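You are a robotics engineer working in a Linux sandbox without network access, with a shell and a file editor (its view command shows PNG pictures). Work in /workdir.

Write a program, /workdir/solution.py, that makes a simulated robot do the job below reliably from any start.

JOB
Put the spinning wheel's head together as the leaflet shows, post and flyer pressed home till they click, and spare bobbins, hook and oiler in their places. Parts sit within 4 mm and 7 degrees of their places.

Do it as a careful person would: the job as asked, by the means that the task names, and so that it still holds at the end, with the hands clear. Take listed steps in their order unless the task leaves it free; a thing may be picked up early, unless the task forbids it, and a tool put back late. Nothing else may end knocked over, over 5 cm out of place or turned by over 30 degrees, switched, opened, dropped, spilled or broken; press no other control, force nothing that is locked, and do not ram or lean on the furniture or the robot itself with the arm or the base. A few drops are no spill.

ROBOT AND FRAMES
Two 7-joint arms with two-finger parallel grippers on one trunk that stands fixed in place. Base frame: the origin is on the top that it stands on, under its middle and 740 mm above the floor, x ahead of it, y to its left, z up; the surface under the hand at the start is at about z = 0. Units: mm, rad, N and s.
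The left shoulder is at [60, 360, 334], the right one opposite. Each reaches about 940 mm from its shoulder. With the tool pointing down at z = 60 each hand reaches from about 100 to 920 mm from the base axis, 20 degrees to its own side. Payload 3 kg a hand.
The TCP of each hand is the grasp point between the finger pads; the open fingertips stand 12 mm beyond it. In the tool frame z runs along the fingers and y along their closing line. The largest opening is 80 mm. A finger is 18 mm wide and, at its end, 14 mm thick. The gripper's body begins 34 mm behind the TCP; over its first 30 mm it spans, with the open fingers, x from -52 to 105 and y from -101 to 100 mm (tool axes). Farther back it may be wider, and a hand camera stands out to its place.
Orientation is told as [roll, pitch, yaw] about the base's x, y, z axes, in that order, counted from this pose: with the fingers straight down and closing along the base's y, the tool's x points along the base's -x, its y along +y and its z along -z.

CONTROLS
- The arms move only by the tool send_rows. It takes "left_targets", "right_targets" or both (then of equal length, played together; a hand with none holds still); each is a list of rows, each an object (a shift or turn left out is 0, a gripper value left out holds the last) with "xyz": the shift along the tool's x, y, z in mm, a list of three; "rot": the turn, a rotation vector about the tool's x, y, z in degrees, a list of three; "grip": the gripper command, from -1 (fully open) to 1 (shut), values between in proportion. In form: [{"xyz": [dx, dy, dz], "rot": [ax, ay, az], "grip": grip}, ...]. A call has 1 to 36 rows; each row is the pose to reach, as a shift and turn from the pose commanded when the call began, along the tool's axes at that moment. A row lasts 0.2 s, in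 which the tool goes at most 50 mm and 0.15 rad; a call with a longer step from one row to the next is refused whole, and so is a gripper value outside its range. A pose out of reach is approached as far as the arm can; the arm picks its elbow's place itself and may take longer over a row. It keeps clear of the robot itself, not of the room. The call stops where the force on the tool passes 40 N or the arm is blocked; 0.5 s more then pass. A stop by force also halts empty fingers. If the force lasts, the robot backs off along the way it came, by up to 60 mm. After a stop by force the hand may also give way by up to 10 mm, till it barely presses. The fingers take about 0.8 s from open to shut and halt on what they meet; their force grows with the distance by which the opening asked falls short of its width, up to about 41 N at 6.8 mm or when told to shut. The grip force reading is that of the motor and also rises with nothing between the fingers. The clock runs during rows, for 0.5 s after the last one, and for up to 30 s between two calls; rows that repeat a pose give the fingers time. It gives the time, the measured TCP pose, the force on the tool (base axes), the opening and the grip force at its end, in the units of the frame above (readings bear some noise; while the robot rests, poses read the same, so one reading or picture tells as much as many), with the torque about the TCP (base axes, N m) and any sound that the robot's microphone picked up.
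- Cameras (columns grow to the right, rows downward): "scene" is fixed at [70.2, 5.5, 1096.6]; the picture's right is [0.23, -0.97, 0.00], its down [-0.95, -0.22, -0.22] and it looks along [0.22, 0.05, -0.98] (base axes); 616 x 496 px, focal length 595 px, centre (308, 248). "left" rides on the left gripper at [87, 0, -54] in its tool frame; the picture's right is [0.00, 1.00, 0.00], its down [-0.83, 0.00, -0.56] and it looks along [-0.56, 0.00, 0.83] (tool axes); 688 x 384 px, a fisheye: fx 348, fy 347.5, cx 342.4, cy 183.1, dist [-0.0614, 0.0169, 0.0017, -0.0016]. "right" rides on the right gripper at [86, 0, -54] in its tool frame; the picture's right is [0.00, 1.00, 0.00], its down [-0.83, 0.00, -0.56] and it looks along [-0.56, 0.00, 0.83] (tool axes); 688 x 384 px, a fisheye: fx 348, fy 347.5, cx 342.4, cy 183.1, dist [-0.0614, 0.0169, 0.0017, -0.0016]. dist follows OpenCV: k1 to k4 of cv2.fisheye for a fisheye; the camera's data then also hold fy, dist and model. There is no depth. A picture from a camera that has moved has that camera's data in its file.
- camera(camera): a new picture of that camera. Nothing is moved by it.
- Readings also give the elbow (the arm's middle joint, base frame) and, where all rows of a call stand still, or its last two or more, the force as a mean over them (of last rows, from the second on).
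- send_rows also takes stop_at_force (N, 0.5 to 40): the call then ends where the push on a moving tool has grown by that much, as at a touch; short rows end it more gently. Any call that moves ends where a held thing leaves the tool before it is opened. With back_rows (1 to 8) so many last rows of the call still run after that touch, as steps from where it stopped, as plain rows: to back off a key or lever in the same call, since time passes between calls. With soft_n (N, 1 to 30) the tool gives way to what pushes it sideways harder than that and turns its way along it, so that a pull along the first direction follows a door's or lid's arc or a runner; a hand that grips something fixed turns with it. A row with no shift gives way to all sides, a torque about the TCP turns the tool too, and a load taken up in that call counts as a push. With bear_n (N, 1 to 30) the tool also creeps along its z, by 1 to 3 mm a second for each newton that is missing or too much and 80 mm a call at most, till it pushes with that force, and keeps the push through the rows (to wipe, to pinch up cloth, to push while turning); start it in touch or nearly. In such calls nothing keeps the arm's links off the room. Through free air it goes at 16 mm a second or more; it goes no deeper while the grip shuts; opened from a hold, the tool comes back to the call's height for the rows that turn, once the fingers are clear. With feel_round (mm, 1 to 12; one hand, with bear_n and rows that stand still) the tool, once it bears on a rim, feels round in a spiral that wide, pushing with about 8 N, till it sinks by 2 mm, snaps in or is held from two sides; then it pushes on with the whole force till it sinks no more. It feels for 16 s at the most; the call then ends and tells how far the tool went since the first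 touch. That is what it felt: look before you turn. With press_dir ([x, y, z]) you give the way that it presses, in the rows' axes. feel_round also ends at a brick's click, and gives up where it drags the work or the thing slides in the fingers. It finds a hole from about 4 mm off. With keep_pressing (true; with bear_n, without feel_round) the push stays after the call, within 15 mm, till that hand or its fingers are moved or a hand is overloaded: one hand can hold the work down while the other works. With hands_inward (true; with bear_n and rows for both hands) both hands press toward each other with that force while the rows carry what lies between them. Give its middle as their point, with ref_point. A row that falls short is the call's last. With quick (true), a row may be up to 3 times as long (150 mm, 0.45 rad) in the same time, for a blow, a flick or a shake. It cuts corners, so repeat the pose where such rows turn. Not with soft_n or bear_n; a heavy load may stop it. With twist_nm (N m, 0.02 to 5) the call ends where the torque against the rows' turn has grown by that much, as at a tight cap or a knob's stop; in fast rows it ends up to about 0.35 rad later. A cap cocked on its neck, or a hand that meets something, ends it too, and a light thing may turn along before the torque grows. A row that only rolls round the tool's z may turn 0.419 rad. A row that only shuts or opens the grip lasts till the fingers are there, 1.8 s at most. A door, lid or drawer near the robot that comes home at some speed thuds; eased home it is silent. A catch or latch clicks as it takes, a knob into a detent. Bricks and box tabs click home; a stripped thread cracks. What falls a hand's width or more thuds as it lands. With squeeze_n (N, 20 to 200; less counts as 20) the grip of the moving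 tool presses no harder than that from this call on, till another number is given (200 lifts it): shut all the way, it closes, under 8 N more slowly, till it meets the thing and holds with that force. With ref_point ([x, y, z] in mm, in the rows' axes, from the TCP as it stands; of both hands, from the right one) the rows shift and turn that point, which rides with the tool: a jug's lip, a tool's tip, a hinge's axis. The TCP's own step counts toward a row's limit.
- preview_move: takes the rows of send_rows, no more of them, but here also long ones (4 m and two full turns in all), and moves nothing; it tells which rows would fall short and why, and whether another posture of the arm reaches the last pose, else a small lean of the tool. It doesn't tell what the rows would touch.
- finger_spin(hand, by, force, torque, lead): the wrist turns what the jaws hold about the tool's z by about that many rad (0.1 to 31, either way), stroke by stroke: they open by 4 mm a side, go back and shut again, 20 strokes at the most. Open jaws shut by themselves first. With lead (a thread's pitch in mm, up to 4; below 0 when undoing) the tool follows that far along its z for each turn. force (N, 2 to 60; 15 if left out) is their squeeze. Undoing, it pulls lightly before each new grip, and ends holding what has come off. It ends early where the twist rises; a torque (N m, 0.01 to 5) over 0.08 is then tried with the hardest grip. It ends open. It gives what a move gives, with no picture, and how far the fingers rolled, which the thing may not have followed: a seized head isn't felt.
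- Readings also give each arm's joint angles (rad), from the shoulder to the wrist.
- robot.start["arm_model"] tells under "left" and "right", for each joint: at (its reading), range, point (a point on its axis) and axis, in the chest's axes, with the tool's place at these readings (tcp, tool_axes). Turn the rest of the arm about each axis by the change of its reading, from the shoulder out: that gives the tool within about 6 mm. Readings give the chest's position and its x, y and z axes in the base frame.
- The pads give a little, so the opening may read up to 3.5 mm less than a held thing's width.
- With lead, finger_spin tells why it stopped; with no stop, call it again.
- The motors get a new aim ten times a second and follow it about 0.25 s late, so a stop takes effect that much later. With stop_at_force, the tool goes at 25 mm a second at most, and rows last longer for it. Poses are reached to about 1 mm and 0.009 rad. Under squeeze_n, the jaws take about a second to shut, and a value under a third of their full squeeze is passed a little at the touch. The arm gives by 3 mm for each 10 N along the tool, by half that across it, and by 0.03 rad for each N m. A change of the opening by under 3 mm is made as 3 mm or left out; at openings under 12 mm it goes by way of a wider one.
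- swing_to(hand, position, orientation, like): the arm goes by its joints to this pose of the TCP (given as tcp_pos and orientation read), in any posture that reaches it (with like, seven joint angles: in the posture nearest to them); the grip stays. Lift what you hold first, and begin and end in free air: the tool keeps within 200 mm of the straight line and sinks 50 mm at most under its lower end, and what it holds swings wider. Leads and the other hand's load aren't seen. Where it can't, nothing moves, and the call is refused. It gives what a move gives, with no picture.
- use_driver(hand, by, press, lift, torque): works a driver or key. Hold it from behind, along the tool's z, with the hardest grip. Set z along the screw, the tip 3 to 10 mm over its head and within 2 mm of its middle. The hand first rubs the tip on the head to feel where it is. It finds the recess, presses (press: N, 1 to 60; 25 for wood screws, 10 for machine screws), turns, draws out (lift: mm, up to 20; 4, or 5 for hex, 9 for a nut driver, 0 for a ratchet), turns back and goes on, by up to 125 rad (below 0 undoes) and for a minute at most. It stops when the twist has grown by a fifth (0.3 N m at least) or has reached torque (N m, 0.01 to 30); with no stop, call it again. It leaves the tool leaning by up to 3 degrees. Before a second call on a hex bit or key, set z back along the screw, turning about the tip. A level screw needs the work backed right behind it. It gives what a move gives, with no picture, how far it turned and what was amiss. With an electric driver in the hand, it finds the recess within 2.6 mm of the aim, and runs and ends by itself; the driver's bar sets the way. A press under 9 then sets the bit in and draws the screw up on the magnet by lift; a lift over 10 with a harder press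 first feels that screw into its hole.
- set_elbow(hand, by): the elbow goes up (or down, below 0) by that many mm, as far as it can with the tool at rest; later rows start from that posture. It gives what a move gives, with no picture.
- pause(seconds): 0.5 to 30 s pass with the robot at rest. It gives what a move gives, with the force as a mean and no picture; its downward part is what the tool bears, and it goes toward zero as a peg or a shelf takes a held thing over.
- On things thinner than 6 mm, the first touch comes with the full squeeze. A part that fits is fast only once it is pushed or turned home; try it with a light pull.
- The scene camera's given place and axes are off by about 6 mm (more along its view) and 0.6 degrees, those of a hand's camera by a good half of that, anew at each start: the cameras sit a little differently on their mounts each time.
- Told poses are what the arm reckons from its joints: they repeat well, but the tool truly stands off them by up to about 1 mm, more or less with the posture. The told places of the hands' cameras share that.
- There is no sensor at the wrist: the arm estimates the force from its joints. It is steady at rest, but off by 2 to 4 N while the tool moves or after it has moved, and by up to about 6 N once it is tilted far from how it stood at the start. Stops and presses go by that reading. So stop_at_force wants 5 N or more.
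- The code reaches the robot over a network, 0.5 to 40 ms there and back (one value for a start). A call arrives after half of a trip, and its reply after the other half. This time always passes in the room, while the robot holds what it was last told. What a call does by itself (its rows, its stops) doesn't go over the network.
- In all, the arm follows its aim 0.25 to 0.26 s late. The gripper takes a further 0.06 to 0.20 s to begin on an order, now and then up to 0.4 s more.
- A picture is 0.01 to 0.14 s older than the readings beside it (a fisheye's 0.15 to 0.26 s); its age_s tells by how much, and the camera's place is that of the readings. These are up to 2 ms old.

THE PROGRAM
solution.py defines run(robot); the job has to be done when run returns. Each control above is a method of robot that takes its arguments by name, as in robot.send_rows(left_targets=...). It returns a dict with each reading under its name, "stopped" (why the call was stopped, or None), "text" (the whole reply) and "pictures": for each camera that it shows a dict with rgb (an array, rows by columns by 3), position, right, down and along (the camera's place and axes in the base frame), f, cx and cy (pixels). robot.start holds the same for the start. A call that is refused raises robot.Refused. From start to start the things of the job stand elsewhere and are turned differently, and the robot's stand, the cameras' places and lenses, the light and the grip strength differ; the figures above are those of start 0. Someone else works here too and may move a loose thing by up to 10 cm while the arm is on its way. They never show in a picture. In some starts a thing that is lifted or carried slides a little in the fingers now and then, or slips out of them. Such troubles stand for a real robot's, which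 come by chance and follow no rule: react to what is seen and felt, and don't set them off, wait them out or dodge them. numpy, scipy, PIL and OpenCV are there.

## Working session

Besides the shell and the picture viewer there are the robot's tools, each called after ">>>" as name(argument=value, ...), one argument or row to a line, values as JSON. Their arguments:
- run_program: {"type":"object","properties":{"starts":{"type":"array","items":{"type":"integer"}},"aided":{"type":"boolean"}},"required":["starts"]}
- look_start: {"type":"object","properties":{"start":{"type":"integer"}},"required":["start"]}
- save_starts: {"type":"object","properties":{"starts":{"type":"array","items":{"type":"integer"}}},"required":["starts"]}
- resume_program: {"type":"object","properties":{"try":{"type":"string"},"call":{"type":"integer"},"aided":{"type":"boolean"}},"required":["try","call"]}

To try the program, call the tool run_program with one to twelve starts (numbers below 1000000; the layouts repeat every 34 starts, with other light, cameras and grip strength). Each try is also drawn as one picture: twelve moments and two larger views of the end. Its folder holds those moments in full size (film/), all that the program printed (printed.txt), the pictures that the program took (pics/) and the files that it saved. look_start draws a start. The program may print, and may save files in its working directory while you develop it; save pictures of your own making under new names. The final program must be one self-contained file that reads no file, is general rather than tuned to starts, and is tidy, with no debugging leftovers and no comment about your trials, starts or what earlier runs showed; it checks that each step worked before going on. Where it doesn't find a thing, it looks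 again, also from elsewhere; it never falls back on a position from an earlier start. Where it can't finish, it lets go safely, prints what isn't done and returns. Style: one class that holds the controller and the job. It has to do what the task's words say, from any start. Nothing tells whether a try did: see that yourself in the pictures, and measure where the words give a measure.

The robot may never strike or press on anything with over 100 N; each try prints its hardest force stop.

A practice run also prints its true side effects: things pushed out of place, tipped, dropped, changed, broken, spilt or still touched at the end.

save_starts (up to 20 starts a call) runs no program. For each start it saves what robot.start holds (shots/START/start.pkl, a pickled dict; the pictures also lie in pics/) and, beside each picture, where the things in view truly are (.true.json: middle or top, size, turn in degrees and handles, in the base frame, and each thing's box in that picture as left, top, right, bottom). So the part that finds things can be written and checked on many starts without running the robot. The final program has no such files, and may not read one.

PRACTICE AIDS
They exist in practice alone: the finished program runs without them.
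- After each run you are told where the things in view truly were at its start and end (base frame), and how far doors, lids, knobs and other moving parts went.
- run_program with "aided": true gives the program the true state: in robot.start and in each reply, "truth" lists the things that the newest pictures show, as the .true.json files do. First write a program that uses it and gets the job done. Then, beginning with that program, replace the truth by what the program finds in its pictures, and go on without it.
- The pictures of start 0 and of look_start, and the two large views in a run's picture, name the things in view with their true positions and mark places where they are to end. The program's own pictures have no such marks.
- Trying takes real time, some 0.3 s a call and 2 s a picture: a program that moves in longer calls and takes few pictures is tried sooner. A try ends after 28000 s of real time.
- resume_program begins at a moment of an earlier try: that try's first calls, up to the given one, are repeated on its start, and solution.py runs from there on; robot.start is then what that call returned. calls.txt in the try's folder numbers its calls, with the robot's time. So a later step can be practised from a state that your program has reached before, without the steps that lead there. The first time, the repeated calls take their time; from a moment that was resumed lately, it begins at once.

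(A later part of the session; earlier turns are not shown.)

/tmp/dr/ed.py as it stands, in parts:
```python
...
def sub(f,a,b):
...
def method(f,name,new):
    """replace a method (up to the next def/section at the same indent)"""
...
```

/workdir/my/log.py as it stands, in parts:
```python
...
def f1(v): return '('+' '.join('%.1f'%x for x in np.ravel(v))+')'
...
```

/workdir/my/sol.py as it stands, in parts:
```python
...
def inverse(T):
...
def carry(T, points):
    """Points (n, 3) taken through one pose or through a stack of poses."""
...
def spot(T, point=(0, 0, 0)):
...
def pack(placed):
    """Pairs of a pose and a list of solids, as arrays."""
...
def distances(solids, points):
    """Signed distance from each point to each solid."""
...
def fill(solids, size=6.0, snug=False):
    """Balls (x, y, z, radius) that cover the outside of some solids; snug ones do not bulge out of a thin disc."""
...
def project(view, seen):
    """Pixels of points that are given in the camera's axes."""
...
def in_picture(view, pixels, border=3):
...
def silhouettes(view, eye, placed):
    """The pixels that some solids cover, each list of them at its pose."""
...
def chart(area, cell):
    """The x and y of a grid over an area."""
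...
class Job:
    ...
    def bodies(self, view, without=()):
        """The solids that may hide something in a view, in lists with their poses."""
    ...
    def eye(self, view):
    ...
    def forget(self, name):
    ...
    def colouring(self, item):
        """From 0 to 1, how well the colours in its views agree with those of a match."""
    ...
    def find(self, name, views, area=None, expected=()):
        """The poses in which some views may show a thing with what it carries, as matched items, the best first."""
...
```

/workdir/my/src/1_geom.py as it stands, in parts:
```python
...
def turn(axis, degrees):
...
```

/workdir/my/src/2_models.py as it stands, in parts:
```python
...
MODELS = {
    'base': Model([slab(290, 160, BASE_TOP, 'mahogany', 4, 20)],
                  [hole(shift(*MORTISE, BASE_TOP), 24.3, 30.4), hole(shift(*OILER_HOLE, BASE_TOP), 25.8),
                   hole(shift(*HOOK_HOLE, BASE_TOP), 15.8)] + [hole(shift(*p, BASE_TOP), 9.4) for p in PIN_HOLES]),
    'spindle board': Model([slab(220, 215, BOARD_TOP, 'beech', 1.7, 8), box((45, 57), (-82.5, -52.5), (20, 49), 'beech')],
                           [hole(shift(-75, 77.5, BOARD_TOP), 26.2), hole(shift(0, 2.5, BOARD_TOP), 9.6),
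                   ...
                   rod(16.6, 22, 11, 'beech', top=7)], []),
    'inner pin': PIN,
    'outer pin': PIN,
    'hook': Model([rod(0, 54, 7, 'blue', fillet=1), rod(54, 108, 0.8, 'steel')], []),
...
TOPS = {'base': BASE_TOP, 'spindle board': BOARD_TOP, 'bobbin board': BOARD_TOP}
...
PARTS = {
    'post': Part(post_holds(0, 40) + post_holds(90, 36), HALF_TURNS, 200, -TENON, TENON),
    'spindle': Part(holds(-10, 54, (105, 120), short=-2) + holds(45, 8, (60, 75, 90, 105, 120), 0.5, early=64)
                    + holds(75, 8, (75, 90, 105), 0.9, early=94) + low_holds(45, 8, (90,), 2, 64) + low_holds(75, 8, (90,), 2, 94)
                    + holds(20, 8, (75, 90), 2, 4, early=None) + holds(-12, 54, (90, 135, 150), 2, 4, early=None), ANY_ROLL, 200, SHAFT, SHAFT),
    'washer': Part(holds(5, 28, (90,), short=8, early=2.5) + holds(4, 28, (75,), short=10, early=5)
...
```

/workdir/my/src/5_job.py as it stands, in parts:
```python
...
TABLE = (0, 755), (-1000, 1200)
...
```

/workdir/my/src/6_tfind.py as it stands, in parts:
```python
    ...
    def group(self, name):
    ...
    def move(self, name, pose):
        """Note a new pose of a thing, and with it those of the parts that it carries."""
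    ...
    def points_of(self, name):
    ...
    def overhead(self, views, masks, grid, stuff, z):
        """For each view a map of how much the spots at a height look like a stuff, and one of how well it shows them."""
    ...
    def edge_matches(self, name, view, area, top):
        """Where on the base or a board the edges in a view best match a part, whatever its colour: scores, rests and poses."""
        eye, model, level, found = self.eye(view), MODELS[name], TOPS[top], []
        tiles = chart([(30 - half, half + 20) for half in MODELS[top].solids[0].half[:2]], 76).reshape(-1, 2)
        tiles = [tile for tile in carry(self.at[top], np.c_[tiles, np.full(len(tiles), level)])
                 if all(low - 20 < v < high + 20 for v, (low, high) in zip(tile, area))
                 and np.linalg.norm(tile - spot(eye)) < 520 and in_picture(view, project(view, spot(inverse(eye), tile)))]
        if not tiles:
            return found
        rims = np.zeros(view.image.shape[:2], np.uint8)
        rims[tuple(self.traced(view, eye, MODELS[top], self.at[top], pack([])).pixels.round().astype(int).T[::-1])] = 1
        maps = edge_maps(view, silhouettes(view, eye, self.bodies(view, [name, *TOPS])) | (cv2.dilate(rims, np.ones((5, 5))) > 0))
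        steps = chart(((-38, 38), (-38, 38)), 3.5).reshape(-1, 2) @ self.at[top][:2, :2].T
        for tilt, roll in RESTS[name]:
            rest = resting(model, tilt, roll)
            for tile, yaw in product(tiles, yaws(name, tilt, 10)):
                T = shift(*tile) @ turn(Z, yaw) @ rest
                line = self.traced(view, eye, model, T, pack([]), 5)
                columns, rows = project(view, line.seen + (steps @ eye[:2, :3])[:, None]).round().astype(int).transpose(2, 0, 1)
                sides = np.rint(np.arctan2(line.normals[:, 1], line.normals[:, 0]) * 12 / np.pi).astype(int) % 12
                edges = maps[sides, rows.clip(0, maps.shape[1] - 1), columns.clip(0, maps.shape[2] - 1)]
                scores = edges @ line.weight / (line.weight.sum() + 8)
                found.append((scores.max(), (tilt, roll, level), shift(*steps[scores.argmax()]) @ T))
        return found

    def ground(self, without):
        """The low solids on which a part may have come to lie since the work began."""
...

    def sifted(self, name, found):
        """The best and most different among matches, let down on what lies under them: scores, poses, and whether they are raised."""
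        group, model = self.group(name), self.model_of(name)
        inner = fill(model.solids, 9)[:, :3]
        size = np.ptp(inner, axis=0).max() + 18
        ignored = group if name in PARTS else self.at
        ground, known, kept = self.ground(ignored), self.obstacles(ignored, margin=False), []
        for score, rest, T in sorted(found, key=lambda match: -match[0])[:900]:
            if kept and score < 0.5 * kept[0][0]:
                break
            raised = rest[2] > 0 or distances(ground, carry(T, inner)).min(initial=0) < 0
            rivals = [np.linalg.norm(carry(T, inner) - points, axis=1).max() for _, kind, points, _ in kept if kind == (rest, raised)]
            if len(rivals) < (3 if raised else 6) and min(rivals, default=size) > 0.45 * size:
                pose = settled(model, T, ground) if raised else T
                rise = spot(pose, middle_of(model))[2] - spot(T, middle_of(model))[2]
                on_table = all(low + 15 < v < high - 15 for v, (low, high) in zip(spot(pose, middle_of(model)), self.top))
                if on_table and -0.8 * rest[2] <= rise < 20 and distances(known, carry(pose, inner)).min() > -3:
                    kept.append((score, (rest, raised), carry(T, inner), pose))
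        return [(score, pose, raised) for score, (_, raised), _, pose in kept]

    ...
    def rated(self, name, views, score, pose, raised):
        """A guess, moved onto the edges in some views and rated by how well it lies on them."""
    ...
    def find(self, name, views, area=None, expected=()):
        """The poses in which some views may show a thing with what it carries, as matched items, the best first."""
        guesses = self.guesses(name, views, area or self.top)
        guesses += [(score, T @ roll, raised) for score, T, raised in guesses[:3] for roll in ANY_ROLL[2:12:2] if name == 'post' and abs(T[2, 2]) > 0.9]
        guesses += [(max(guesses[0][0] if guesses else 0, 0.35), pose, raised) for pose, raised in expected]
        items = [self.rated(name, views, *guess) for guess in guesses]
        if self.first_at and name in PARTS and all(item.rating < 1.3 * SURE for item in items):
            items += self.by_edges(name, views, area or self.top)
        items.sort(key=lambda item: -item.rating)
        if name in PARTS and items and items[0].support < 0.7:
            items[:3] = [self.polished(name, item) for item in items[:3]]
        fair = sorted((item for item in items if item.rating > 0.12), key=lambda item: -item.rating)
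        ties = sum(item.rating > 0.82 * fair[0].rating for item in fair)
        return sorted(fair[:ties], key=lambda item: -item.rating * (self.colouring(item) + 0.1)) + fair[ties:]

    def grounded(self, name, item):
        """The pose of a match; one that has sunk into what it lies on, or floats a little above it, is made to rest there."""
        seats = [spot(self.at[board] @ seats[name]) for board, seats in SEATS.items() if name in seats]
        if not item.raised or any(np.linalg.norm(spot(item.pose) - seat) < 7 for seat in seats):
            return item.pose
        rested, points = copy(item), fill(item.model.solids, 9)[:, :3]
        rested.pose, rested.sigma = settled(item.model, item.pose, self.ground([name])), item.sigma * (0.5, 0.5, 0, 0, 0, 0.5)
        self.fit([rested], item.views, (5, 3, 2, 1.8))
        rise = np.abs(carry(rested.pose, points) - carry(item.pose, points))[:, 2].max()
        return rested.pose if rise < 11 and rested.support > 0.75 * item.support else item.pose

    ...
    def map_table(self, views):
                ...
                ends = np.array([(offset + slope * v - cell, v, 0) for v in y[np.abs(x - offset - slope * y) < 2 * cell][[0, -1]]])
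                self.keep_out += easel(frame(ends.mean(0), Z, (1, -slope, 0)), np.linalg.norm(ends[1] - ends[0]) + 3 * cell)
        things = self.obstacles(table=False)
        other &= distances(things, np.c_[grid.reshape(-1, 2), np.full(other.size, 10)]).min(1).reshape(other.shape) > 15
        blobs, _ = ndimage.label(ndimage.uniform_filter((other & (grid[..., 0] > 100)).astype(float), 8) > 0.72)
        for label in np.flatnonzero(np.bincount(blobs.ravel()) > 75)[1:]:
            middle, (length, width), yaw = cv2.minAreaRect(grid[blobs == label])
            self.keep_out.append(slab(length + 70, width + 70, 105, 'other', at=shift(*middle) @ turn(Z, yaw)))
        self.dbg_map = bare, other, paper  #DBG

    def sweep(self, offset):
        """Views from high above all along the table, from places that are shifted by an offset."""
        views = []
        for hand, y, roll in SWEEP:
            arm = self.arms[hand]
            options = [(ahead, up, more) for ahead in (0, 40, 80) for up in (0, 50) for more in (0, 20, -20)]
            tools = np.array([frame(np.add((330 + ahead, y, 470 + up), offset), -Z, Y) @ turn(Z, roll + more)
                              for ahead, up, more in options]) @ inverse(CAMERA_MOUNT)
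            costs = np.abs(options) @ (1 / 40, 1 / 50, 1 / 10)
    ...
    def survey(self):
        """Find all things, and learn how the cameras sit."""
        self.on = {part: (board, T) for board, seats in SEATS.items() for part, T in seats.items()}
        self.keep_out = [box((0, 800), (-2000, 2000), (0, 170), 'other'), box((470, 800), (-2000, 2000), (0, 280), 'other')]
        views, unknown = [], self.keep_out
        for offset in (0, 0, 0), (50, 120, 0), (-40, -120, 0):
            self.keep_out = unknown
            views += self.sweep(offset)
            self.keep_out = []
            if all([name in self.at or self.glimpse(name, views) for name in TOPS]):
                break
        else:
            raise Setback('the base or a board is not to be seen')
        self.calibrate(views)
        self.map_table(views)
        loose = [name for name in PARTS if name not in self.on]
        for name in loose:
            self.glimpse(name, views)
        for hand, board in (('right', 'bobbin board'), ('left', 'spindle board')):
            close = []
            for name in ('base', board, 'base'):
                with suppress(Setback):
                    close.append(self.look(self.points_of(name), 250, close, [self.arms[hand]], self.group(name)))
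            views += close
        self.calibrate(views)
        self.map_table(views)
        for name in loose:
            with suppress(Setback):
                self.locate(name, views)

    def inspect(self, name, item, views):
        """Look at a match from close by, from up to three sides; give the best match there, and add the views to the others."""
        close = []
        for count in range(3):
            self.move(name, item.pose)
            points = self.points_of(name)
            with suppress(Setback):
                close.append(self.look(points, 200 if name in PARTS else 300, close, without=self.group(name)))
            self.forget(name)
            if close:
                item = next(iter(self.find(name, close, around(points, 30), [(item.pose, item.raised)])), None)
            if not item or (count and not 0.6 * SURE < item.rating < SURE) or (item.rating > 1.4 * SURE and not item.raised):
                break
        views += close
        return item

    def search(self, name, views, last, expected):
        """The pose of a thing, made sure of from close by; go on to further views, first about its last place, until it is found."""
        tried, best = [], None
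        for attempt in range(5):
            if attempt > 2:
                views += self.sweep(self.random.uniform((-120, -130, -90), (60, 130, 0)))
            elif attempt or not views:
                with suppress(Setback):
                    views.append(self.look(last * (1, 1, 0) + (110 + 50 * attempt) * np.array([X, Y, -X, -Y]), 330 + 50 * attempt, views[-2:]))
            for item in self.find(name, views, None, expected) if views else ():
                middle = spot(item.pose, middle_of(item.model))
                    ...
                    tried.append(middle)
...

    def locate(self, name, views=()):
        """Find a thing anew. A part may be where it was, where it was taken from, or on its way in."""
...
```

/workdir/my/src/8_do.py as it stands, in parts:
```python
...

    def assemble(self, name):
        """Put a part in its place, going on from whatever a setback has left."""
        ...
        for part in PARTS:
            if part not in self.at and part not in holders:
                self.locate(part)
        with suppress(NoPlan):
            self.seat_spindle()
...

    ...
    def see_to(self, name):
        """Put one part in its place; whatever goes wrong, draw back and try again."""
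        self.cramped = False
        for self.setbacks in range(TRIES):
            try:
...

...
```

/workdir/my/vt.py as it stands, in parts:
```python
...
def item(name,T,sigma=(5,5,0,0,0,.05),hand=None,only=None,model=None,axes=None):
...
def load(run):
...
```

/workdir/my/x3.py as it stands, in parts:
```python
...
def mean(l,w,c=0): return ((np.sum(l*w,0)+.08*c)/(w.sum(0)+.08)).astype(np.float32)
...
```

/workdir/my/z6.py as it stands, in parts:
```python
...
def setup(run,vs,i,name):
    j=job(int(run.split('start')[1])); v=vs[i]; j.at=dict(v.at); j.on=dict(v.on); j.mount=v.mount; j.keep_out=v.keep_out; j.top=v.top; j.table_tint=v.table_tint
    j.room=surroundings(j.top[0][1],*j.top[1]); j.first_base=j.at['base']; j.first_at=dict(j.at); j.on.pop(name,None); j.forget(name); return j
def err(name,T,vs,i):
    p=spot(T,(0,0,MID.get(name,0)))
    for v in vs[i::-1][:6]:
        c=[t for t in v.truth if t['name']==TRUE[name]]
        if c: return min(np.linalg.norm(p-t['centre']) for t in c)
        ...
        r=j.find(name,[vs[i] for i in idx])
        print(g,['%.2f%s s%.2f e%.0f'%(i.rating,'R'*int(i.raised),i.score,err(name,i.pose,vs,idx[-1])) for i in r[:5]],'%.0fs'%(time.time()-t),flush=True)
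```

View /workdir/my/v.png

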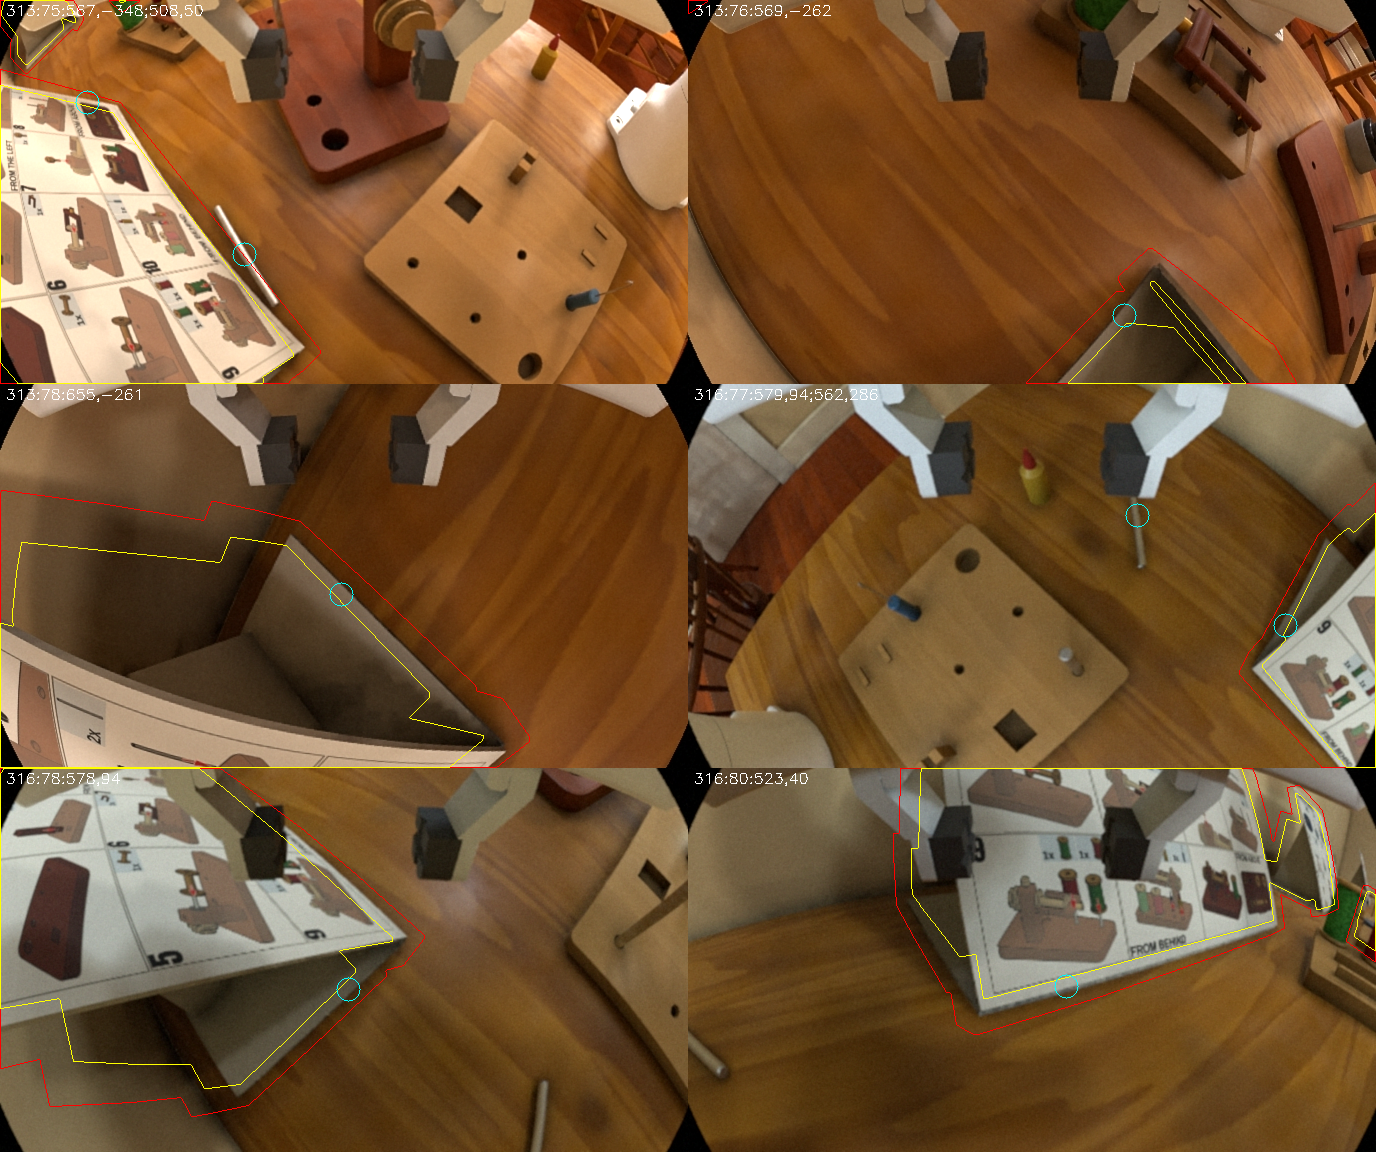

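```bash
cd /workdir/my; export OMP_NUM_THREADS=1 OPENBLAS_NUM_THREADS=1; cat vt.py | head -40; cat > z13.py <<'EOF'
from z6 import *
import glob
for run,name,idx in (('037_start313','outer pin',[75]),('037_start313','outer pin',[76]),('037_start313','outer pin',[76,77,78]),('037_start316','inner pin',[77]),('037_start316','inner pin',[78,79,80]),('037_start304','inner pin',[58]),('037_start304','inner pin',[59]),('037_start304','inner pin',[64,65])):
    vs=load(run); j=setup(run,vs,idx[-1],name)
    print(run,idx)
    for it in j.find(name,[vs[i] for i in idx])[:6]:
        pts=carry(it.pose,fill(it.model.solids,9)[:,:3]); d=distances(pack([(np.eye(4),j.keep_out)]),pts).min()
        c=[]
        for v in vs[:14]:
            if in_picture(v,project(v,spot(inverse(j.eye(v)),spot(it.pose))),10):
                k=copy(it); k.views=[v]; c.append('%d%s:%.2f'%(np.linalg.norm(spot(v.told)-spot(it.pose)),v.camera[0],j.colouring(k)))
        print('  %.2f e%.0f'%(it.rating,err(name,it.pose,vs,idx[-1])),f1(spot(it.pose)),'d%.0f new %.2f'%(d,j.colouring(it)),*c)
EOF
python3 z13.py
```

```text
"""offline vision test helpers"""
import sys; sys.path.insert(0,'/workdir/my')
from sol import *
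import sol, pickle, time
from lib import tile, rmat
np.set_printoptions(precision=3,suppress=True,linewidth=200)
def view_of(l):
    v=read_picture(l['pic']); v.camera=l['hand']; st=l['st']; v.tools={}
    for h in HANDS:
        T=shift(*st[h+'_tcp_pos']); T[:3,:3]=rmat(st[h+'_orientation']); v.tools[h]=T
    if v.camera in HANDS: v.tools[v.camera]=v.told@inverse(CAMERA_MOUNT)
    v.widths={h:st[h+'_gripper_width'] for h in HANDS}; v.rgb=l['pic']['rgb']
    return v
def item(name,T,sigma=(5,5,0,0,0,.05),hand=None,only=None,model=None,axes=None):
    return SimpleNamespace(name=name,model=model or MODELS[name],pose=T,hand=hand,only=only,sigma=np.array(sigma,float),axes=shift(*T[:3,3]) if axes is None else axes)
def overlay(job,views,idx,scale=2,crop=None,pad=15,only=None):
    ims=[]
    for v in idx:
        im=cv2.resize(np.clip(views[v].rgb*1.25,0,255).astype(np.uint8),None,fx=scale,fy=scale,interpolation=cv2.INTER_CUBIC); allp=[]
        for vv,i,line,miss,clear,slope in job.dbg:
            if vv!=v or (only is not None and i not in only): continue
            allp.append(line.pixels)
            for p,m,c in list(zip(line.pixels,miss,clear))[::2]:
                q=((p+.5)*scale).astype(int)
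                im[q[1]-(scale>2):q[1]+1,q[0]-(scale>2):q[0]+1]=(0,255,0) if abs(m)<1 and c>.3 else (0,200,255)
        if crop and allp:
            p=np.vstack(allp); a=np.maximum(p.min(0)-pad,0)*scale; b=(p.max(0)+pad)*scale
            im=im[int(a[1]):int(b[1]),int(a[0]):int(b[0])]
        ims.append(im[::-1,::-1] if views[v].lens is not None else im)
    return ims
def chains(job,i):
    acc={}
    for vv,ii,line,miss,clear,slope in job.dbg:
        if ii!=i: continue
        mm=miss/np.linalg.norm(slope,axis=1)
        for r in np.unique(line.run):
            k=(line.run==r)&(clear>.4)&(line.weight>.9)
            if k.sum()>5: acc.setdefault(tuple(np.round(line.points[line.run==r][:,2].mean(keepdims=True)).astype(int))+(int(r),),[]).append(np.median(mm[k]))
    print({(int(k[0]),k[1]):'%.2f(%d)'%(np.median(v),len(v)) for k,v in sorted(acc.items())})
class Lazy:
037_start313 [75]
  0.41 e360 (566.9 -348.5 4.0) d25 new 0.91 882l:0.01 688l:0.00 544r:0.00 597r:0.00 532r:0.00 1301s:0.02 326r:0.00
  0.28 e2 (506.5 49.5 4.0) d8 new 0.93 818l:0.00 604l:0.00 501l:0.00 685l:0.00 704r:0.00 510r:0.00 581r:0.06 1236s:0.00 350r:0.00 350l:0.00 272l:0.00
  0.22 e235 (291.6 139.7 23.9) d176 new 0.75 716l:0.13 551l:0.59 449l:0.40 587l:0.05 756r:0.30 490r:0.21 593r:0.25 1165s:0.48 598r:0.00 292r:0.23 253l:0.83 341l:0.25
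  0.21 e268 (533.7 -245.1 4.0) d-10 new 0.93 797l:0.84 614l:0.54 559r:0.65 541r:0.68 509r:0.63 1266s:0.83 342r:0.65
037_start313 [76]
  0.36 e210 (524.2 -159.7 4.0) d-3 new 0.91 734l:0.54 567l:0.00 846l:0.94 589r:0.77 515r:0.92 513r:0.66 1249s:0.84
  0.24 e306 (569.2 -261.9 4.0) d-13 new 0.88 816l:0.54 636l:0.49 563r:0.84 562r:0.54 524r:0.84 1282s:0.55
  0.21 e303 (565.9 -261.9 4.0) d-11 new 0.87 815l:0.53 635l:0.49 562r:0.83 560r:0.55 522r:0.81 1281s:0.53
037_start313 [76, 77, 78]
  0.42 e118 (530.5 -65.5 4.0) d-8 new 0.94 673l:0.95 533l:0.93 774l:0.94 637r:0.95 507r:0.95 540r:0.89 1245s:0.91 379r:0.86 379l:0.85
  0.31 e344 (655.0 -261.5 4.0) d-4 new 0.96 836l:0.94 673l:0.00 593r:0.94 1319s:0.00
  0.23 e248 (531.1 -209.7 4.0) d-10 new 0.96 770l:0.95 594l:0.80 570r:0.94 529r:0.95 509r:0.94 1259s:0.91
  0.21 e319 (585.3 -262.0 4.0) d-11 new 0.97 819l:0.66 642l:0.75 567r:0.95 569r:0.60 531r:0.94 1289s:0.72
  0.16 e189 (528.3 -138.3 4.0) d-9 new 0.96 720l:0.88 559l:0.34 830l:0.94 599r:0.86 512r:0.93 518r:0.93 1249s:0.88 402r:0.92 402l:0.92
  0.12 e185 (392.3 -258.6 24.2) d78 new 0.46 785l:0.07 575l:0.07 521r:0.09 492r:0.17 450r:0.07 1203s:0.10 390r:0.05 276r:0.05 300r:0.05 389l:0.09
037_start316 [77]
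  0.27 e206 (523.0 60.3 4.0) d-10 new 0.78 815l:0.79 602l:0.79 506l:0.79 682l:0.79 715r:0.84 518r:0.82 592r:0.37 1219s:0.76
  0.32 e185 (584.8 102.6 4.0) d-3 new 0.00 800l:0.38 598l:0.00 531l:0.00 675l:0.00 756r:0.83 555r:0.93 638r:0.00 1253s:0.81 375l:0.00
  0.30 e200 (639.4 101.8 4.0) d-4 new 0.00 819l:0.39 616l:0.00 697l:0.00 770r:0.87 661r:0.00 1279s:0.90
  0.18 e52 (524.6 249.7 4.0) d108 new 0.52 677l:0.00 537l:0.00 526l:0.05 572l:0.02 854r:0.00 592r:0.00 711r:0.00 1260s:0.00 524l:0.00 286l:0.00 463l:0.00
037_start316 [78, 79, 80]
  0.42 e222 (523.4 40.1 4.0) d-10 new 0.97 831l:0.94 612l:0.94 508l:0.94 695l:0.95 702r:0.95 514r:0.95 582r:0.00 1216s:0.92
  0.36 e295 (521.6 -45.4 4.0) d-9 new 0.96 659l:0.95 524l:0.94 756l:0.95 648r:0.94 504r:0.95 544r:0.87 1207s:0.92 378r:0.00
  0.34 e411 (521.0 -170.4 4.0) d-9 new 0.50 741l:0.95 571l:0.00 854l:0.95 585r:0.95 515r:0.94 510r:0.95 1206s:0.93 490r:0.93 305r:0.94
  0.26 e193 (579.6 93.6 4.0) d-11 new 0.97 805l:0.94 600l:0.94 528l:0.95 678l:0.88 749r:0.85 550r:0.93 631r:0.00 1249s:0.92 378l:0.00
  0.24 e211 (646.8 92.4 4.0) d-4 new 0.94 829l:0.94 623l:0.93 706l:0.00 766r:0.93 660r:0.00 1281s:0.82
  0.17 e533 (517.0 -298.1 4.0) d-9 new 0.09 835l:0.65 641l:0.68 541r:0.42 555r:0.47 504r:0.48 1217s:0.47 550r:0.00 272r:0.42 524l:0.00
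037_start304 [58]
  0.42 e202 (519.7 87.7 4.0) d-4 new 0.94 792l:0.94 588l:0.93 503l:0.94 663l:0.93 732r:0.91 525r:0.94 606r:0.89 1218s:0.89 361r:0.94 371r:0.94 323l:0.94 453l:0.00 372l:0.94
  0.36 e1 (408.1 326.9 23.7) d150 new 0.92 587l:0.15 496l:0.23 506l:0.21 492l:0.15 897r:0.13 596r:0.15 733r:0.14 1178s:0.20 334l:0.18 488l:0.44
  0.33 e4 (404.4 330.1 23.8) d155 new 0.89 584l:0.17 496l:0.23 507l:0.23 490l:0.21 899r:0.15 598r:0.20 736r:0.23 1177s:0.20 333l:0.18 490l:0.43
  0.33 e293 (525.4 -17.6 4.0) d-4 new 0.94 643l:0.93 518l:0.94 737l:0.94 665r:0.92 508r:0.94 556r:0.66 1228s:0.89 345r:0.94 419r:0.94 351l:0.94 513l:0.91 335l:0.93
  0.32 e161 (516.7 143.9 4.0) d-4 new 0.94 749l:0.94 565l:0.93 503l:0.94 627l:0.93 772r:0.91 542r:0.94 638r:0.93 1217s:0.89 382r:0.94 356r:0.94 321l:0.92 428l:0.87 402l:0.94
037_start304 [59]
  0.48 e159 (516.9 147.6 4.0) d-4 new 0.94 746l:0.94 563l:0.93 504l:0.94 624l:0.93 775r:0.91 544r:0.94 641r:0.93 1217s:0.89 384r:0.94 355r:0.93 322l:0.91 426l:0.88 405l:0.94
  0.46 e331 (527.3 -60.0 4.0) d-4 new 0.94 668l:0.93 530l:0.92 769l:0.93 640r:0.92 506r:0.94 540r:0.89 1234s:0.89 444r:0.94 370l:0.94 541l:0.94
  0.45 e398 (530.8 -130.5 4.0) d-3 new 0.94 714l:0.91 557l:0.49 824l:0.93 604r:0.92 513r:0.94 521r:0.93 1247s:0.88 491r:0.93 410l:0.91 592l:0.94
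  0.44 e257 (523.1 21.6 4.0) d-4 new 0.94 845l:0.94 621l:0.92 510l:0.94 708l:0.94 689r:0.91 511r:0.94 573r:0.00 1223s:0.89 347r:0.94 399r:0.94 337l:0.93 489l:0.83 345l:0.94
  0.41 e169 (560.5 236.4 4.0) d-7 new 0.91 696l:0.12 548l:0.05 537l:0.08 591l:0.45 848r:0.87 599r:0.85 712r:0.92 1240s:0.06 457r:0.89 489l:0.50
  0.32 e263 (670.3 314.2 4.0) d61 new 0.50 578l:0.00 934r:0.90 807r:0.77 1300s:0.00 610l:0.50
037_start304 [64, 65]
  0.36 e365 (532.5 -94.3 4.0) d-7 new 0.97 691l:0.94 543l:0.85 797l:0.94 623r:0.94 510r:0.94 531r:0.93 1241s:0.91 468r:0.94 391l:0.94 567l:0.94
  0.35 e290 (528.0 -14.0 4.0) d-7 new 0.97 875l:0.92 641l:0.94 518l:0.94 735l:0.94 667r:0.94 509r:0.94 559r:0.66 1228s:0.91 347r:0.94 419r:0.94 352l:0.94 512l:0.90 337l:0.93
  0.34 e425 (536.2 -158.0 4.0) d-7 new 0.97 734l:0.94 570l:0.00 847l:0.94 592r:0.94 519r:0.93 518r:0.94 1255s:0.91 513r:0.92 430l:0.91 615l:0.94
  0.32 e562 (574.5 -291.1 4.0) d18 new 0.93 838l:0.04 655l:0.00 557r:0.00 575r:0.00 528r:0.00 1306s:0.00 633r:0.00
  0.34 e674 (623.2 -393.5 4.0) d123 new 0.50 929l:0.00 739l:0.00 559r:0.00 644r:0.00 569r:0.00 1362s:0.00 740r:0.00
  0.32 e819 (685.9 -525.1 4.0) d61 new 0.50 856l:0.00 595r:0.00 879r:0.00
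```

```bash
cd /workdir/my; cat ed.py; cat build.sh; cp -r src src_037; sed -n 1,25p src/1_geom.py; grep -n "def distances" -A22 src/1_geom.py; grep -n "colouring\|drawn_in\|\.inspect\|def inspect\|\.search(" *.py src/*.py | grep -v "^sol.py\|^final.py\|^devsol\|^dropsol" | cut -c1-170
```

```text
import re
def sub(f,a,b):
    f='/workdir/my/src/'+f; s=open(f).read(); assert s.count(a)==1,(f,a,s.count(a)); open(f,'w').write(s.replace(a,b))
def method(f,name,new):
    """replace a method (up to the next def/section at the same indent)"""
    f='/workdir/my/src/'+f; s=open(f).read(); m=re.search(r'^( *)def %s\('%name,s,re.M); assert m,name
    ind=m.group(1); n=re.compile(r'^(?:%s(?:def |# ---)|[^ \n])'%ind,re.M).search(s,s.index('\n',m.end())+1)
    end=n.start() if n else len(s); old=s[m.start():end]; tail=old[len(old.rstrip('\n')):]
    open(f,'w').write(s[:m.start()]+(new.strip('\n')+tail if new.strip() else '')+s[end:])
#!/bin/bash
cd /workdir/my; python3 - <<'Q'
import glob
s='\n\n'.join(open(f).read().rstrip('\n')+'\n' for f in sorted(glob.glob('src/*.py')))
open('sol.py','w').write(s)
open('final.py','w').write(''.join(l for l in s.splitlines(True) if '#DBG' not in l))
Q
"""Assemble the spinning wheel's head as its leaflet shows.

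Every thing is known by a small solid model. The models are matched to the
pictures to find the things, and they serve to keep the arms clear of them.
Lengths are in mm; a pose is a 4 x 4 matrix; a part's own z runs along its axis.
"""
from collections import namedtuple
from contextlib import suppress
from copy import copy
from functools import partial
from heapq import merge
from itertools import islice, product
from types import SimpleNamespace

import cv2
import numpy as np
from scipy import ndimage
from scipy.spatial.transform import Rotation
from scipy.stats import theilslopes

X, Y, Z = np.eye(3)


# ---------------------------------------------------------------- poses

132:def distances(solids, points):
133-    """Signed distance from each point to each solid."""
134-    x, y, z = local(solids, points)
135-    hx, hy, hz = solids.half.T.astype(np.float32)
136-    a = np.where(solids.round, np.hypot(x, y), np.abs(x)) - hx
137-    b = np.where(solids.round, np.float32(-1e4), np.abs(y) - hy)
138-    c = np.abs(z) - hz
139-    outside = np.sqrt(np.maximum(a, 0) ** 2 + np.maximum(b, 0) ** 2 + np.maximum(c, 0) ** 2)
140-    return outside + np.minimum(np.maximum(np.maximum(a, b), c), 0)
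141-
142-
143-def clearance(solids, centres, radii, enough=40.0):
144-    """Least gap between each set of balls (k, n, 3) and the solids, at most `enough`."""
145-    gaps = np.full(len(centres), float(enough))
146-    for i in range(0, len(centres), 16):
147-        points = centres[i:i + 16].reshape(-1, 3)
148-        reach = np.tile(radii, len(points) // len(radii))
149-        middle = (points.min(0) + points.max(0)) / 2
150-        span = (np.linalg.norm(points - middle, axis=1) + reach).max()
151-        near = pick_out(solids, distances(solids, middle[None])[0] < span + enough)
152-        if len(near.centre):
153-            gap = (distances(near, points).min(1) - reach).reshape(-1, len(radii)).min(1)
154-            gaps[i:i + 16] = np.minimum(gap, enough)
b2.py:4:    if k%b!=a or (len(sys.argv)>2 and not re.search(sys.argv[2],'%s %s'%(run,name))): continue
b2.py:11:        f=lambda x,e:'s%.2f u%.2f c%.2f e%-3.0f'%(x.score,x.support,j.colouring(x),e)
b6.py:8:        if m and ' find ' not in L[i+1] and int(m.group(3))<4 and (len(sys.argv)<3 or re.search(sys.argv[2],run+m.group(2))):
bench.py:10:            m=re.search(r'the (.*?) slipped out',l.split(':')[-1])
bench.py:18:        if k%b!=a or (len(sys.argv)>2 and not re.search(sys.argv[2],'%s %s'%(run,name))): continue
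e2.py:2:sub('6_tfind.py',"""    def find(self, name, views, area=None, expected=()):""",'''    def colouring(self, item, views):
e2.py:17:            item.score, item.colour = score, self.colouring(item, shown)  #DBG
e3.py:44:            item.score, item.colour = score, self.colouring(item, shown)  #DBG
e3.py:45:""","""            item.raised, item.colour = raised, self.colouring(item, shown)
e3.py:76:                    item = self.inspect(name, item, views)
e3.py:95:            self.move(name, self.search(name, list(views), last, expected))
ed.py:6:    f='/workdir/my/src/'+f; s=open(f).read(); m=re.search(r'^( *)def %s\('%name,s,re.M); assert m,name
ed.py:7:    ind=m.group(1); n=re.compile(r'^(?:%s(?:def |# ---)|[^ \n])'%ind,re.M).search(s,s.index('\n',m.end())+1)
ep.py:10:                elif not re.search('route|reach failed|state|!',k): break
ep.py:12:                e=re.search(r'err\((.*?)\) tilt (\d+)',F[-1]); r=re.search(r'find \D+ \d+ (0\.\d+)?( raised)?',F[-1])
exp_gap.py:39:            m=re.search(r'\(row (\d+): ([^;]*);',t)
exp_gap2.py:37:            t=robot.preview_move(**{b.hand+'_targets':rows})['text']; m=re.search(r'\(row (\d+): ([^;]*);',t)
f4.py:6:    m=re.search(r'\(row (\d+): ([^;]*);[^\d]*([\d.]+)',t)
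log.py:131:        m=re.search(r'start(\d+)',os.getcwd()); h=int(m.group(1)) if m else int(robot.start['pictures']['scene']['rgb'][::7,::7].sum())
log.py:140:        try: return super().search(name,*a)
sol_036.py:1415:    def colouring(self, item):
sol_036.py:1456:        return sorted(fair[:ties], key=lambda item: -item.rating * (self.colouring(item) + 0.1)) + fair[ties:]
sol_036.py:1561:    def inspect(self, name, item, views):
sol_036.py:1590:                    item = self.inspect(name, item, views)
sol_036.py:1609:            self.move(name, self.search(name, list(views), last, expected))
stats.py:7:        m=re.search(r'SEE_TO (.*)',l)
stats.py:9:        m=re.search(r'enter (\d+) (True|False)',l)
t16.py:7:    m=re.search(r'\(row (\d+): (.*?); short by ([\d.]+) mm and ([\d.]+)',text)
t17.py:6:    m=re.search(r'\(row (\d+): (.*?); short by ([\d.]+) mm and ([\d.]+)',text)
y1.py:5:    n=int(re.search(r'start(\d+)',d).group(1))%34
z12.py:9:    for F,c in ((j.keep_out,(255,0,0)),(drawn_in(j.keep_out),(255,255,0))):
z13.py:11:                k=copy(it); k.views=[v]; c.append('%d%s:%.2f'%(np.linalg.norm(spot(v.told)-spot(it.pose)),v.camera[0],j.colouring(k)))
z13.py:12:        print('  %.2f e%.0f'%(it.rating,err(name,it.pose,vs,idx[-1])),f1(spot(it.pose)),'d%.0f new %.2f'%(d,j.colouring(it)),*c)
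z4.py:9:        m=re.search(r'#(\d+) .*swing refused (\w+) (\d) (\[.*?\]) (\[.*?\])',l)
z7.py:13:        if e<30: i=j.rated(name,V,sc,T,ra); print('   guess %.2f'%sc,ra,f1(spot(T)),'e%.0f'%e,'-> r%.2f sup %.2f n %d e%.0f col %.2f'%(i.rating,i.support,i.count
src/2_models.py:118:def drawn_in(fences):
src/5_job.py:124:        fences = self.keep_out if margin and not self.cramped else drawn_in(self.keep_out)
src/6_tfind.py:47:        masks = [silhouettes(view, self.eye(view), self.bodies(view, without) + [(np.eye(4), drawn_in(self.keep_out))]) for view in views]
src/6_tfind.py:125:    def colouring(self, item):
src/6_tfind.py:161:            colouring = self.colouring(item)
src/6_tfind.py:162:            item.score, item.rating = item.score * colouring, item.rating * np.sqrt(colouring)
src/6_tfind.py:178:        return sorted(fair[:ties], key=lambda item: -item.rating * (self.colouring(item) + 0.1)) + fair[ties:]
src/6_tfind.py:294:    def inspect(self, name, item, views):
src/6_tfind.py:323:                    item = self.inspect(name, item, views)
src/6_tfind.py:342:            self.move(name, self.search(name, list(views), last, expected))
```

```bash
cd /workdir/my; cat > e40.py <<'EOF'
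from ed import *
sub('1_geom.py',"from scipy.spatial.transform import Rotation","from scipy.spatial import KDTree\nfrom scipy.spatial.transform import Rotation")
method('2_models.py','drawn_in','''
def drawn_in(fences, by=14):
    """Fences with less of a margin."""
    return [s._replace(half=s.half - by) for s in fences]
''')
sub('5_job.py',"""        self.cramped = False
""","""        self.pale = KDTree(np.zeros((0, 2)))
        self.doubted = []
        self.cramped = False
""")
F='6_tfind.py'
sub(F,"""        masks = [silhouettes(view, self.eye(view), self.bodies(view, without) + [(np.eye(4), drawn_in(self.keep_out))]) for view in views]
""","""        fences = np.eye(4), drawn_in(self.keep_out, 8)
        masks = [silhouettes(view, self.eye(view), self.bodies(view, without + self.doubted) + [fences]) for view in views]
""")
sub(F,"self.bodies(view, [name, *TOPS]))","self.bodies(view, [name, *TOPS, *self.doubted]))")
sub(F,"""    def sifted(self, name, found):""",'''    def on_paper(self, points):
        """Whether points lie where the first views show the pale edge of a leaflet, which looks much like a pin."""
        return np.mean(self.pale.query(points[:, :2], distance_upper_bound=4)[0] < 2.5) > 0.5

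    def sifted(self, name, found):''')
sub(F,"ignored = group if name in PARTS else self.at","ignored = group + self.doubted if name in PARTS else self.at")
sub(F,"""            if len(rivals) < (3 if raised else 6) and min(rivals, default=size) > 0.45 * size:""",
"""            if len(rivals) < (3 if raised else 6) and min(rivals, default=size) > 0.45 * size and not self.on_paper(carry(T, inner)):""")
sub(F,"""        items = [self.rated(name, views, *guess) for guess in guesses]
""","""        items = [self.rated(name, views, *guess) for guess in guesses]
        items = [item for item in items if not self.on_paper(carry(item.pose, fill(item.model.solids, 9)[:, :3]))]
""")
sub(F,"self.ground([name]))","self.ground([name, *self.doubted]))")
sub(F,"""        self.dbg_map = bare, other, paper  #DBG
""","""        self.dbg_map = bare, other, paper  #DBG
        self.map_pale(views, masks)

    def map_pale(self, views, masks):
        \"\"\"Note the spots at the fences that are white or grey.\"\"\"
        grid = chart(TABLE, 3).reshape(-1, 2)
        grid = grid[distances(pack([(np.eye(4), self.keep_out)]), np.c_[grid, np.full(len(grid), 2)]).min(1, initial=9) < 3]
        like, weight = self.overhead(views, masks, grid, 'steel', 0)
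        self.pale = KDTree(grid[np.sum(like * weight, 0) > 0.5 * weight.sum(0)])
""")
sub(F,"def inspect(self, name, item, views):","def inspect(self, name, item, views, expected):")
sub(F,"""        close = []
        for count in range(3):
            self.move(name, item.pose)""","""        close, expected = [], [(T, raised) for T, raised in expected if np.linalg.norm(spot(T) - spot(item.pose)) < 25]
        for count in range(3):
            self.move(name, item.pose)""")
sub(F,"[(item.pose, item.raised)])), None)","[(item.pose, item.raised), *expected])), None)")
sub(F,"item = self.inspect(name, item, views)","item = self.inspect(name, item, views, expected)")
sub(F,'''        """The pose of a thing, made sure of from close by; go on to further views, first about its last place, until it is found."""
        tried, best = [], None
        for attempt in range(5):
''','''        """The pose of a thing, made sure of from close by; go on to further views, first about its last place, until it is found.

        Other parts may have been knocked about as well, so their places are doubted in turn.
        """
        tried, best = [], None
        for attempt in range(5):
            trusted = (self.on, PARTS, self.group('base'))[attempt % 3] if self.first_at else PARTS
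            self.doubted = [part for part in PARTS if part not in trusted]
''')
F='8_do.py'
sub(F,"""            if part not in self.at and part not in holders:
                self.locate(part)
""","""            if part not in self.at and part not in holders:
                self.recover(part)
""")
sub(F,"""    def assemble(self, name):""",'''    def recover(self, name):
        """Find a part that fell, and the parts that it may have struck."""
        self.locate(name)
        points = self.points_of(name)
        way = np.linspace(self.lost_at * (1, 1, 0), points.mean(0), 12)
        for other in PARTS:
            if other != name and other in self.at and other not in self.group('base'):
                solids = pack([(self.at[other], MODELS[other].solids)])
                if distances(solids, points).min() < 0 or (other not in self.on and distances(solids, np.vstack([points, way])).min() < 70):
                    self.locate(other)

    def assemble(self, name):''')
EOF
python3 e40.py; ./build.sh; cat bench.py; cat devjob.py | head -60; sed -n 40,70p vt.py
```

```text
"""bench.py part/of [filter]: find on the recorded first views of each search after a fall"""
import re,glob
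from z6 import *
def episodes():
    E=[]
    for f in sorted(glob.glob('/workdir/runs/03[6-9]*/log.txt')+glob.glob('/workdir/runs/04*/log.txt')):
        L=open(f).read().splitlines(); fell=None; run=f.split('/')[-2]
        if not glob.glob(f.replace('log.txt','views.stream')): continue
        for i,l in enumerate(L):
            m=re.search(r'the (.*?) slipped out',l.split(':')[-1])
            if m: fell=m.group(1)
            m=re.match(r' *(\d+) #\d+ v(\d+) +LOCATE (.*)',l)
            if m and m.group(3).strip()==fell: E.append((run,fell,int(m.group(2))+1)); fell=None
    return E
if __name__=='__main__':
    a,b=map(int,sys.argv[1].split('/')); last=None
    for k,(run,name,i) in enumerate(episodes()):
        if k%b!=a or (len(sys.argv)>2 and not re.search(sys.argv[2],'%s %s'%(run,name))): continue
        if run!=last: vs=load(run); last=run
        out=[]; t=time.time()
        for idx in ([i],[i+1],[i,i+1]):
            j=setup(run,vs,idx[-1],name); r=j.find(name,[vs[n] for n in idx]); E=[err(name,x.pose,vs,min(i+2,len(vs)-1)) for x in r]
            good=[(x.rating,e) for x,e in zip(r,E) if 0<=e<9]; bad=[x.rating for x,e in zip(r,E) if e>25 or e<0]
            out.append('%s%s/%s'%('*' if r and 0<=E[0]<9 else ' ','%.2f e%.0f'%good[0] if good else '-- ----','%.2f'%max(bad) if bad else '----'))
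        print(run[4:].replace('start',''),'%-13s v%-3d'%(name,i),' | '.join(out),'%.0fs'%(time.time()-t),flush=True)
"""dev subclass: truth-based world, logging"""
import sys; sys.path.insert(0,'/workdir/my')
from sol import *
import sol, pickle, time, json
np.set_printoptions(precision=2,suppress=True,linewidth=200)
ON_SB={'spindle':shift(1,-67.5,47)@ALONG_X@shift(z=-61.3),'hook':shift(-75,2.5,6),'inner pin':shift(0,77.5,65),'outer pin':shift(75,77.5,65)}
ON_BB={'washer':shift(-85,-66.7,25)@ALONG_X,'empty bobbin':shift(12.5,-65.5,45.7)@ALONG_X,'red bobbin':shift(70,2.6,62.5),'green bobbin':shift(70,77.6,62.5),'flyer':shift(-16.8,27.3,38)@ALONG_X}
def world_of(things,leaf=None):
    th={t['name']:t for t in things}; W={}
    def P(t,z=0): return shift(t['centre'][0],t['centre'][1],z)@turn(Z,t['yaw'])
    if 'spinning head base' in th: W['base']=P(th['spinning head base'])
    if 'spinning head leaflet' in th and leaf is not None: leaf+=easel(P(th['spinning head leaflet'])@shift(y=-96.5)@turn(Z,90),420)
    if 'spindle parts board' in th: W['spindle board']=P(th['spindle parts board'])
    elif 'blue threading hook' in th: W['spindle board']=P(th['blue threading hook'])@shift(75,-2)
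    if 'bobbin board' in th: W['bobbin board']=P(th['bobbin board'])
    elif 'red wool bobbin' in th: W['bobbin board']=P(th['red wool bobbin'])@shift(-70,-9)
    for b,on in (('spindle board',ON_SB),('bobbin board',ON_BB)):
        if b in W: W.update({n:W[b]@T for n,T in on.items()})
    if 'bearing post' in th:
        t=th['bearing post']; W['post']=P(t,18)@turn(Z,180)@ALONG_X@shift(z=-50.5) if t['tilt'] else P(t,24)
    if 'tension knob' in th:
        t=th['tension knob']; W['knob']=P(t,11)@ALONG_X@shift(z=-2) if t['tilt'] else P(t,18)
    if 'yellow oiler' in th: W['oiler']=P(th['yellow oiler'])
    return W
def layout(n,leaf=None):
    th=[]
    for c in ['scene','left','right']: th+=json.load(open(f'/workdir/shots/{n}/pics/000_{c}.true.json'))['things']
    return world_of(th,leaf)
class Timed:
    def __init__(s,r): s.truths=[]; s.r=r; s.t={}; s.start=r.start; s.Refused=r.Refused
    def __getattr__(s,n):
        def f(**k):
            t=time.time()
            try:
                r=getattr(s.r,n)(**k)
                if n=='camera' and 'truth' in r: s.truths.append(r['truth'])
                return r
            finally: a=s.t.setdefault(n,[0,0]); a[0]+=1; a[1]+=time.time()-t
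        return f
class Dev(Job):
    def __init__(s,robot):
        s.views=[]; s.t0=time.time(); s.tag=''
        super().__init__(Timed(robot))
    def snap(s,camera):
        v=super().snap(camera); v.tag=s.tag; v.at=dict(s.at); v.clock=s.reply['clock']; v.mount=dict(s.mount); return v
    def swing(s,arm,joints,halvings=2):
        if halvings==1 and not getattr(s,'told',None) is s.goal:
            s.told=s.goal; o=s.other(arm); way=np.linspace(arm.joints,s.goal,7)
            s.say('REFUSED',arm.hand,arm.joints.tolist(),np.round(s.goal,3).tolist(),o.joints.tolist(),ball_gaps(*s.hull(arm,link_poses(arm,way)),*s.hull(o,link_poses(o,o.joints))).round(),s.arm_gaps(arm,link_poses(arm,way),s.obstacles()).round())
        if halvings==2: s.goal=joints
        if halvings==0: s.say('  refused half')
        return super().swing(arm,joints,halvings)
    def save(s):
        print('real',round(time.time()-s.t0),'cpu',round(time.process_time()),{k:(v[0],round(v[1])) for k,v in s.robot.t.items()})
        pickle.dump([{k:x for k,x in vars(v).items() if k not in('image','tint')} for v in s.views],open('views.pkl','wb'))
class Lazy:
    def __init__(s,d): s.png=d.pop('rgb'); s.__dict__.update(d)
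    def __getattr__(s,n):
        if n not in('rgb','image','tint'): raise AttributeError(n)
        s.rgb=cv2.imdecode(s.png,1); s.image=cv2.GaussianBlur(s.rgb.astype(np.float32),(0,0),0.7); s.tint=tints(s.rgb); return getattr(s,n)
def load(run):
    vs=[]; import os
    if os.path.exists(f'/workdir/runs/{run}/views.stream'):
        f=open(f'/workdir/runs/{run}/views.stream','rb')
        with suppress(EOFError):
            while True: vs.append(Lazy(pickle.load(f)))
        return vs
    for d in pickle.load(open(f'/workdir/runs/{run}/views.pkl','rb')):
        v=SimpleNamespace(**d); v.image=cv2.GaussianBlur(v.rgb.astype(np.float32),(0,0),0.7); v.tint=tints(v.rgb); vs.append(v)
    return vs
def job(n):
    from fake import Fake, layout
    f=Fake(n%34); j=Job(f); f.job=j; j.at=layout(n%34); return j
```

```bash
cd /workdir/my; export OMP_NUM_THREADS=1 OPENBLAS_NUM_THREADS=1; python3 - <<'EOF'
s=open('z6.py').read()
s=s.replace("j.first_at=dict(j.at); j.on.pop(name,None); j.forget(name); return j","""j.first_at=dict(j.at)
    if run not in PALE:
        now=j.at; j.at=dict(vs[13].at); V=vs[:14]; t=time.time(); j.map_pale(V,[silhouettes(v,j.eye(v),j.bodies(v)) for v in V]); PALE[run]=j.pale; j.at=now
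    j.pale=PALE[run]; j.on.pop(name,None); j.forget(name); j.doubted=[p for p in PARTS if p not in j.on]; return j
PALE={}""")
open('z6.py','w').write(s)
EOF
(python3 z6.py 037_start313 "outer pin" "75;76;76,77,78;75,76"; python3 z6.py 037_start316 "inner pin" "77;78;78,79,80;77,78"; python3 z6.py 037_start304 "inner pin" "58;59;64,65") > a.txt 2>&1 &
(python3 z6.py 037_start304 post "18;19;25;25,26"; python3 z6.py 037_start319 post "18;19;24;24,25") > b.txt 2>&1; wait; cat a.txt b.txt
```

```text
75 ['0.36 s0.59 e8', '0.22R s0.34 e235', '0.22R s0.33 e234'] 4s
76 ['0.17R s0.33 e181', '0.15R s0.17 e222', '0.12R s0.30 e165'] 3s
76,77,78 ['0.16R s0.33 e183', '0.15R s0.17 e221', '0.16R s0.30 e140'] 5s
75,76 ['0.36 s0.59 e8', '0.22R s0.34 e235', '0.17R s0.34 e182'] 4s
77 ['0.27 s0.32 e44'] 2s
78 ['0.14R s0.15 e70', '0.17R s0.15 e68', '0.14R s0.14 e60'] 2s
78,79,80 ['0.16 s0.16 e498', '0.13R s0.11 e59'] 5s
77,78 ['0.20 s0.32 e49', '0.15R s0.17 e87'] 4s
58 ['0.36R s0.59 e1', '0.38R s0.65 e5', '0.34R s0.59 e8', '0.13R s0.27 e65'] 3s
59 [] 0s
64,65 [] 3s
18 ['0.22 s0.23 e22', '0.20 s0.22 e22', '0.13R s0.21 e312', '0.13R s0.37 e320'] 25s
19 ['0.42 s0.52 e1', '0.38 s0.53 e3', '0.34 s0.52 e23', '0.23 s0.33 e67', '0.22 s0.33 e66'] 11s
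25 ['0.49 s0.52 e1', '0.37 s0.54 e3', '0.27 s0.39 e65', '0.25 s0.48 e8', '0.24 s0.35 e65'] 9s
25,26 ['0.48 s0.50 e1', '0.30 s0.51 e3', '0.26 s0.51 e3', '0.17 s0.48 e3', '0.16 s0.32 e65'] 17s
18 ['0.42 s0.45 e1', '0.36 s0.42 e20', '0.31R s0.41 e26', '0.19 s0.41 e2', '0.17 s0.41 e4'] 13s
19 ['0.49 s0.49 e1', '0.35 s0.45 e2', '0.25 s0.42 e3', '0.24R s0.41 e51', '0.23R s0.39 e51'] 13s
24 ['0.40 s0.50 e1', '0.29R s0.43 e22', '0.29 s0.45 e2', '0.23R s0.41 e25', '0.21 s0.42 e4'] 15s
24,25 ['0.43 s0.54 e1', '0.37 s0.49 e23', '0.27 s0.49 e4', '0.18 s0.45 e4', '0.15R s0.46 e26'] 20s
```

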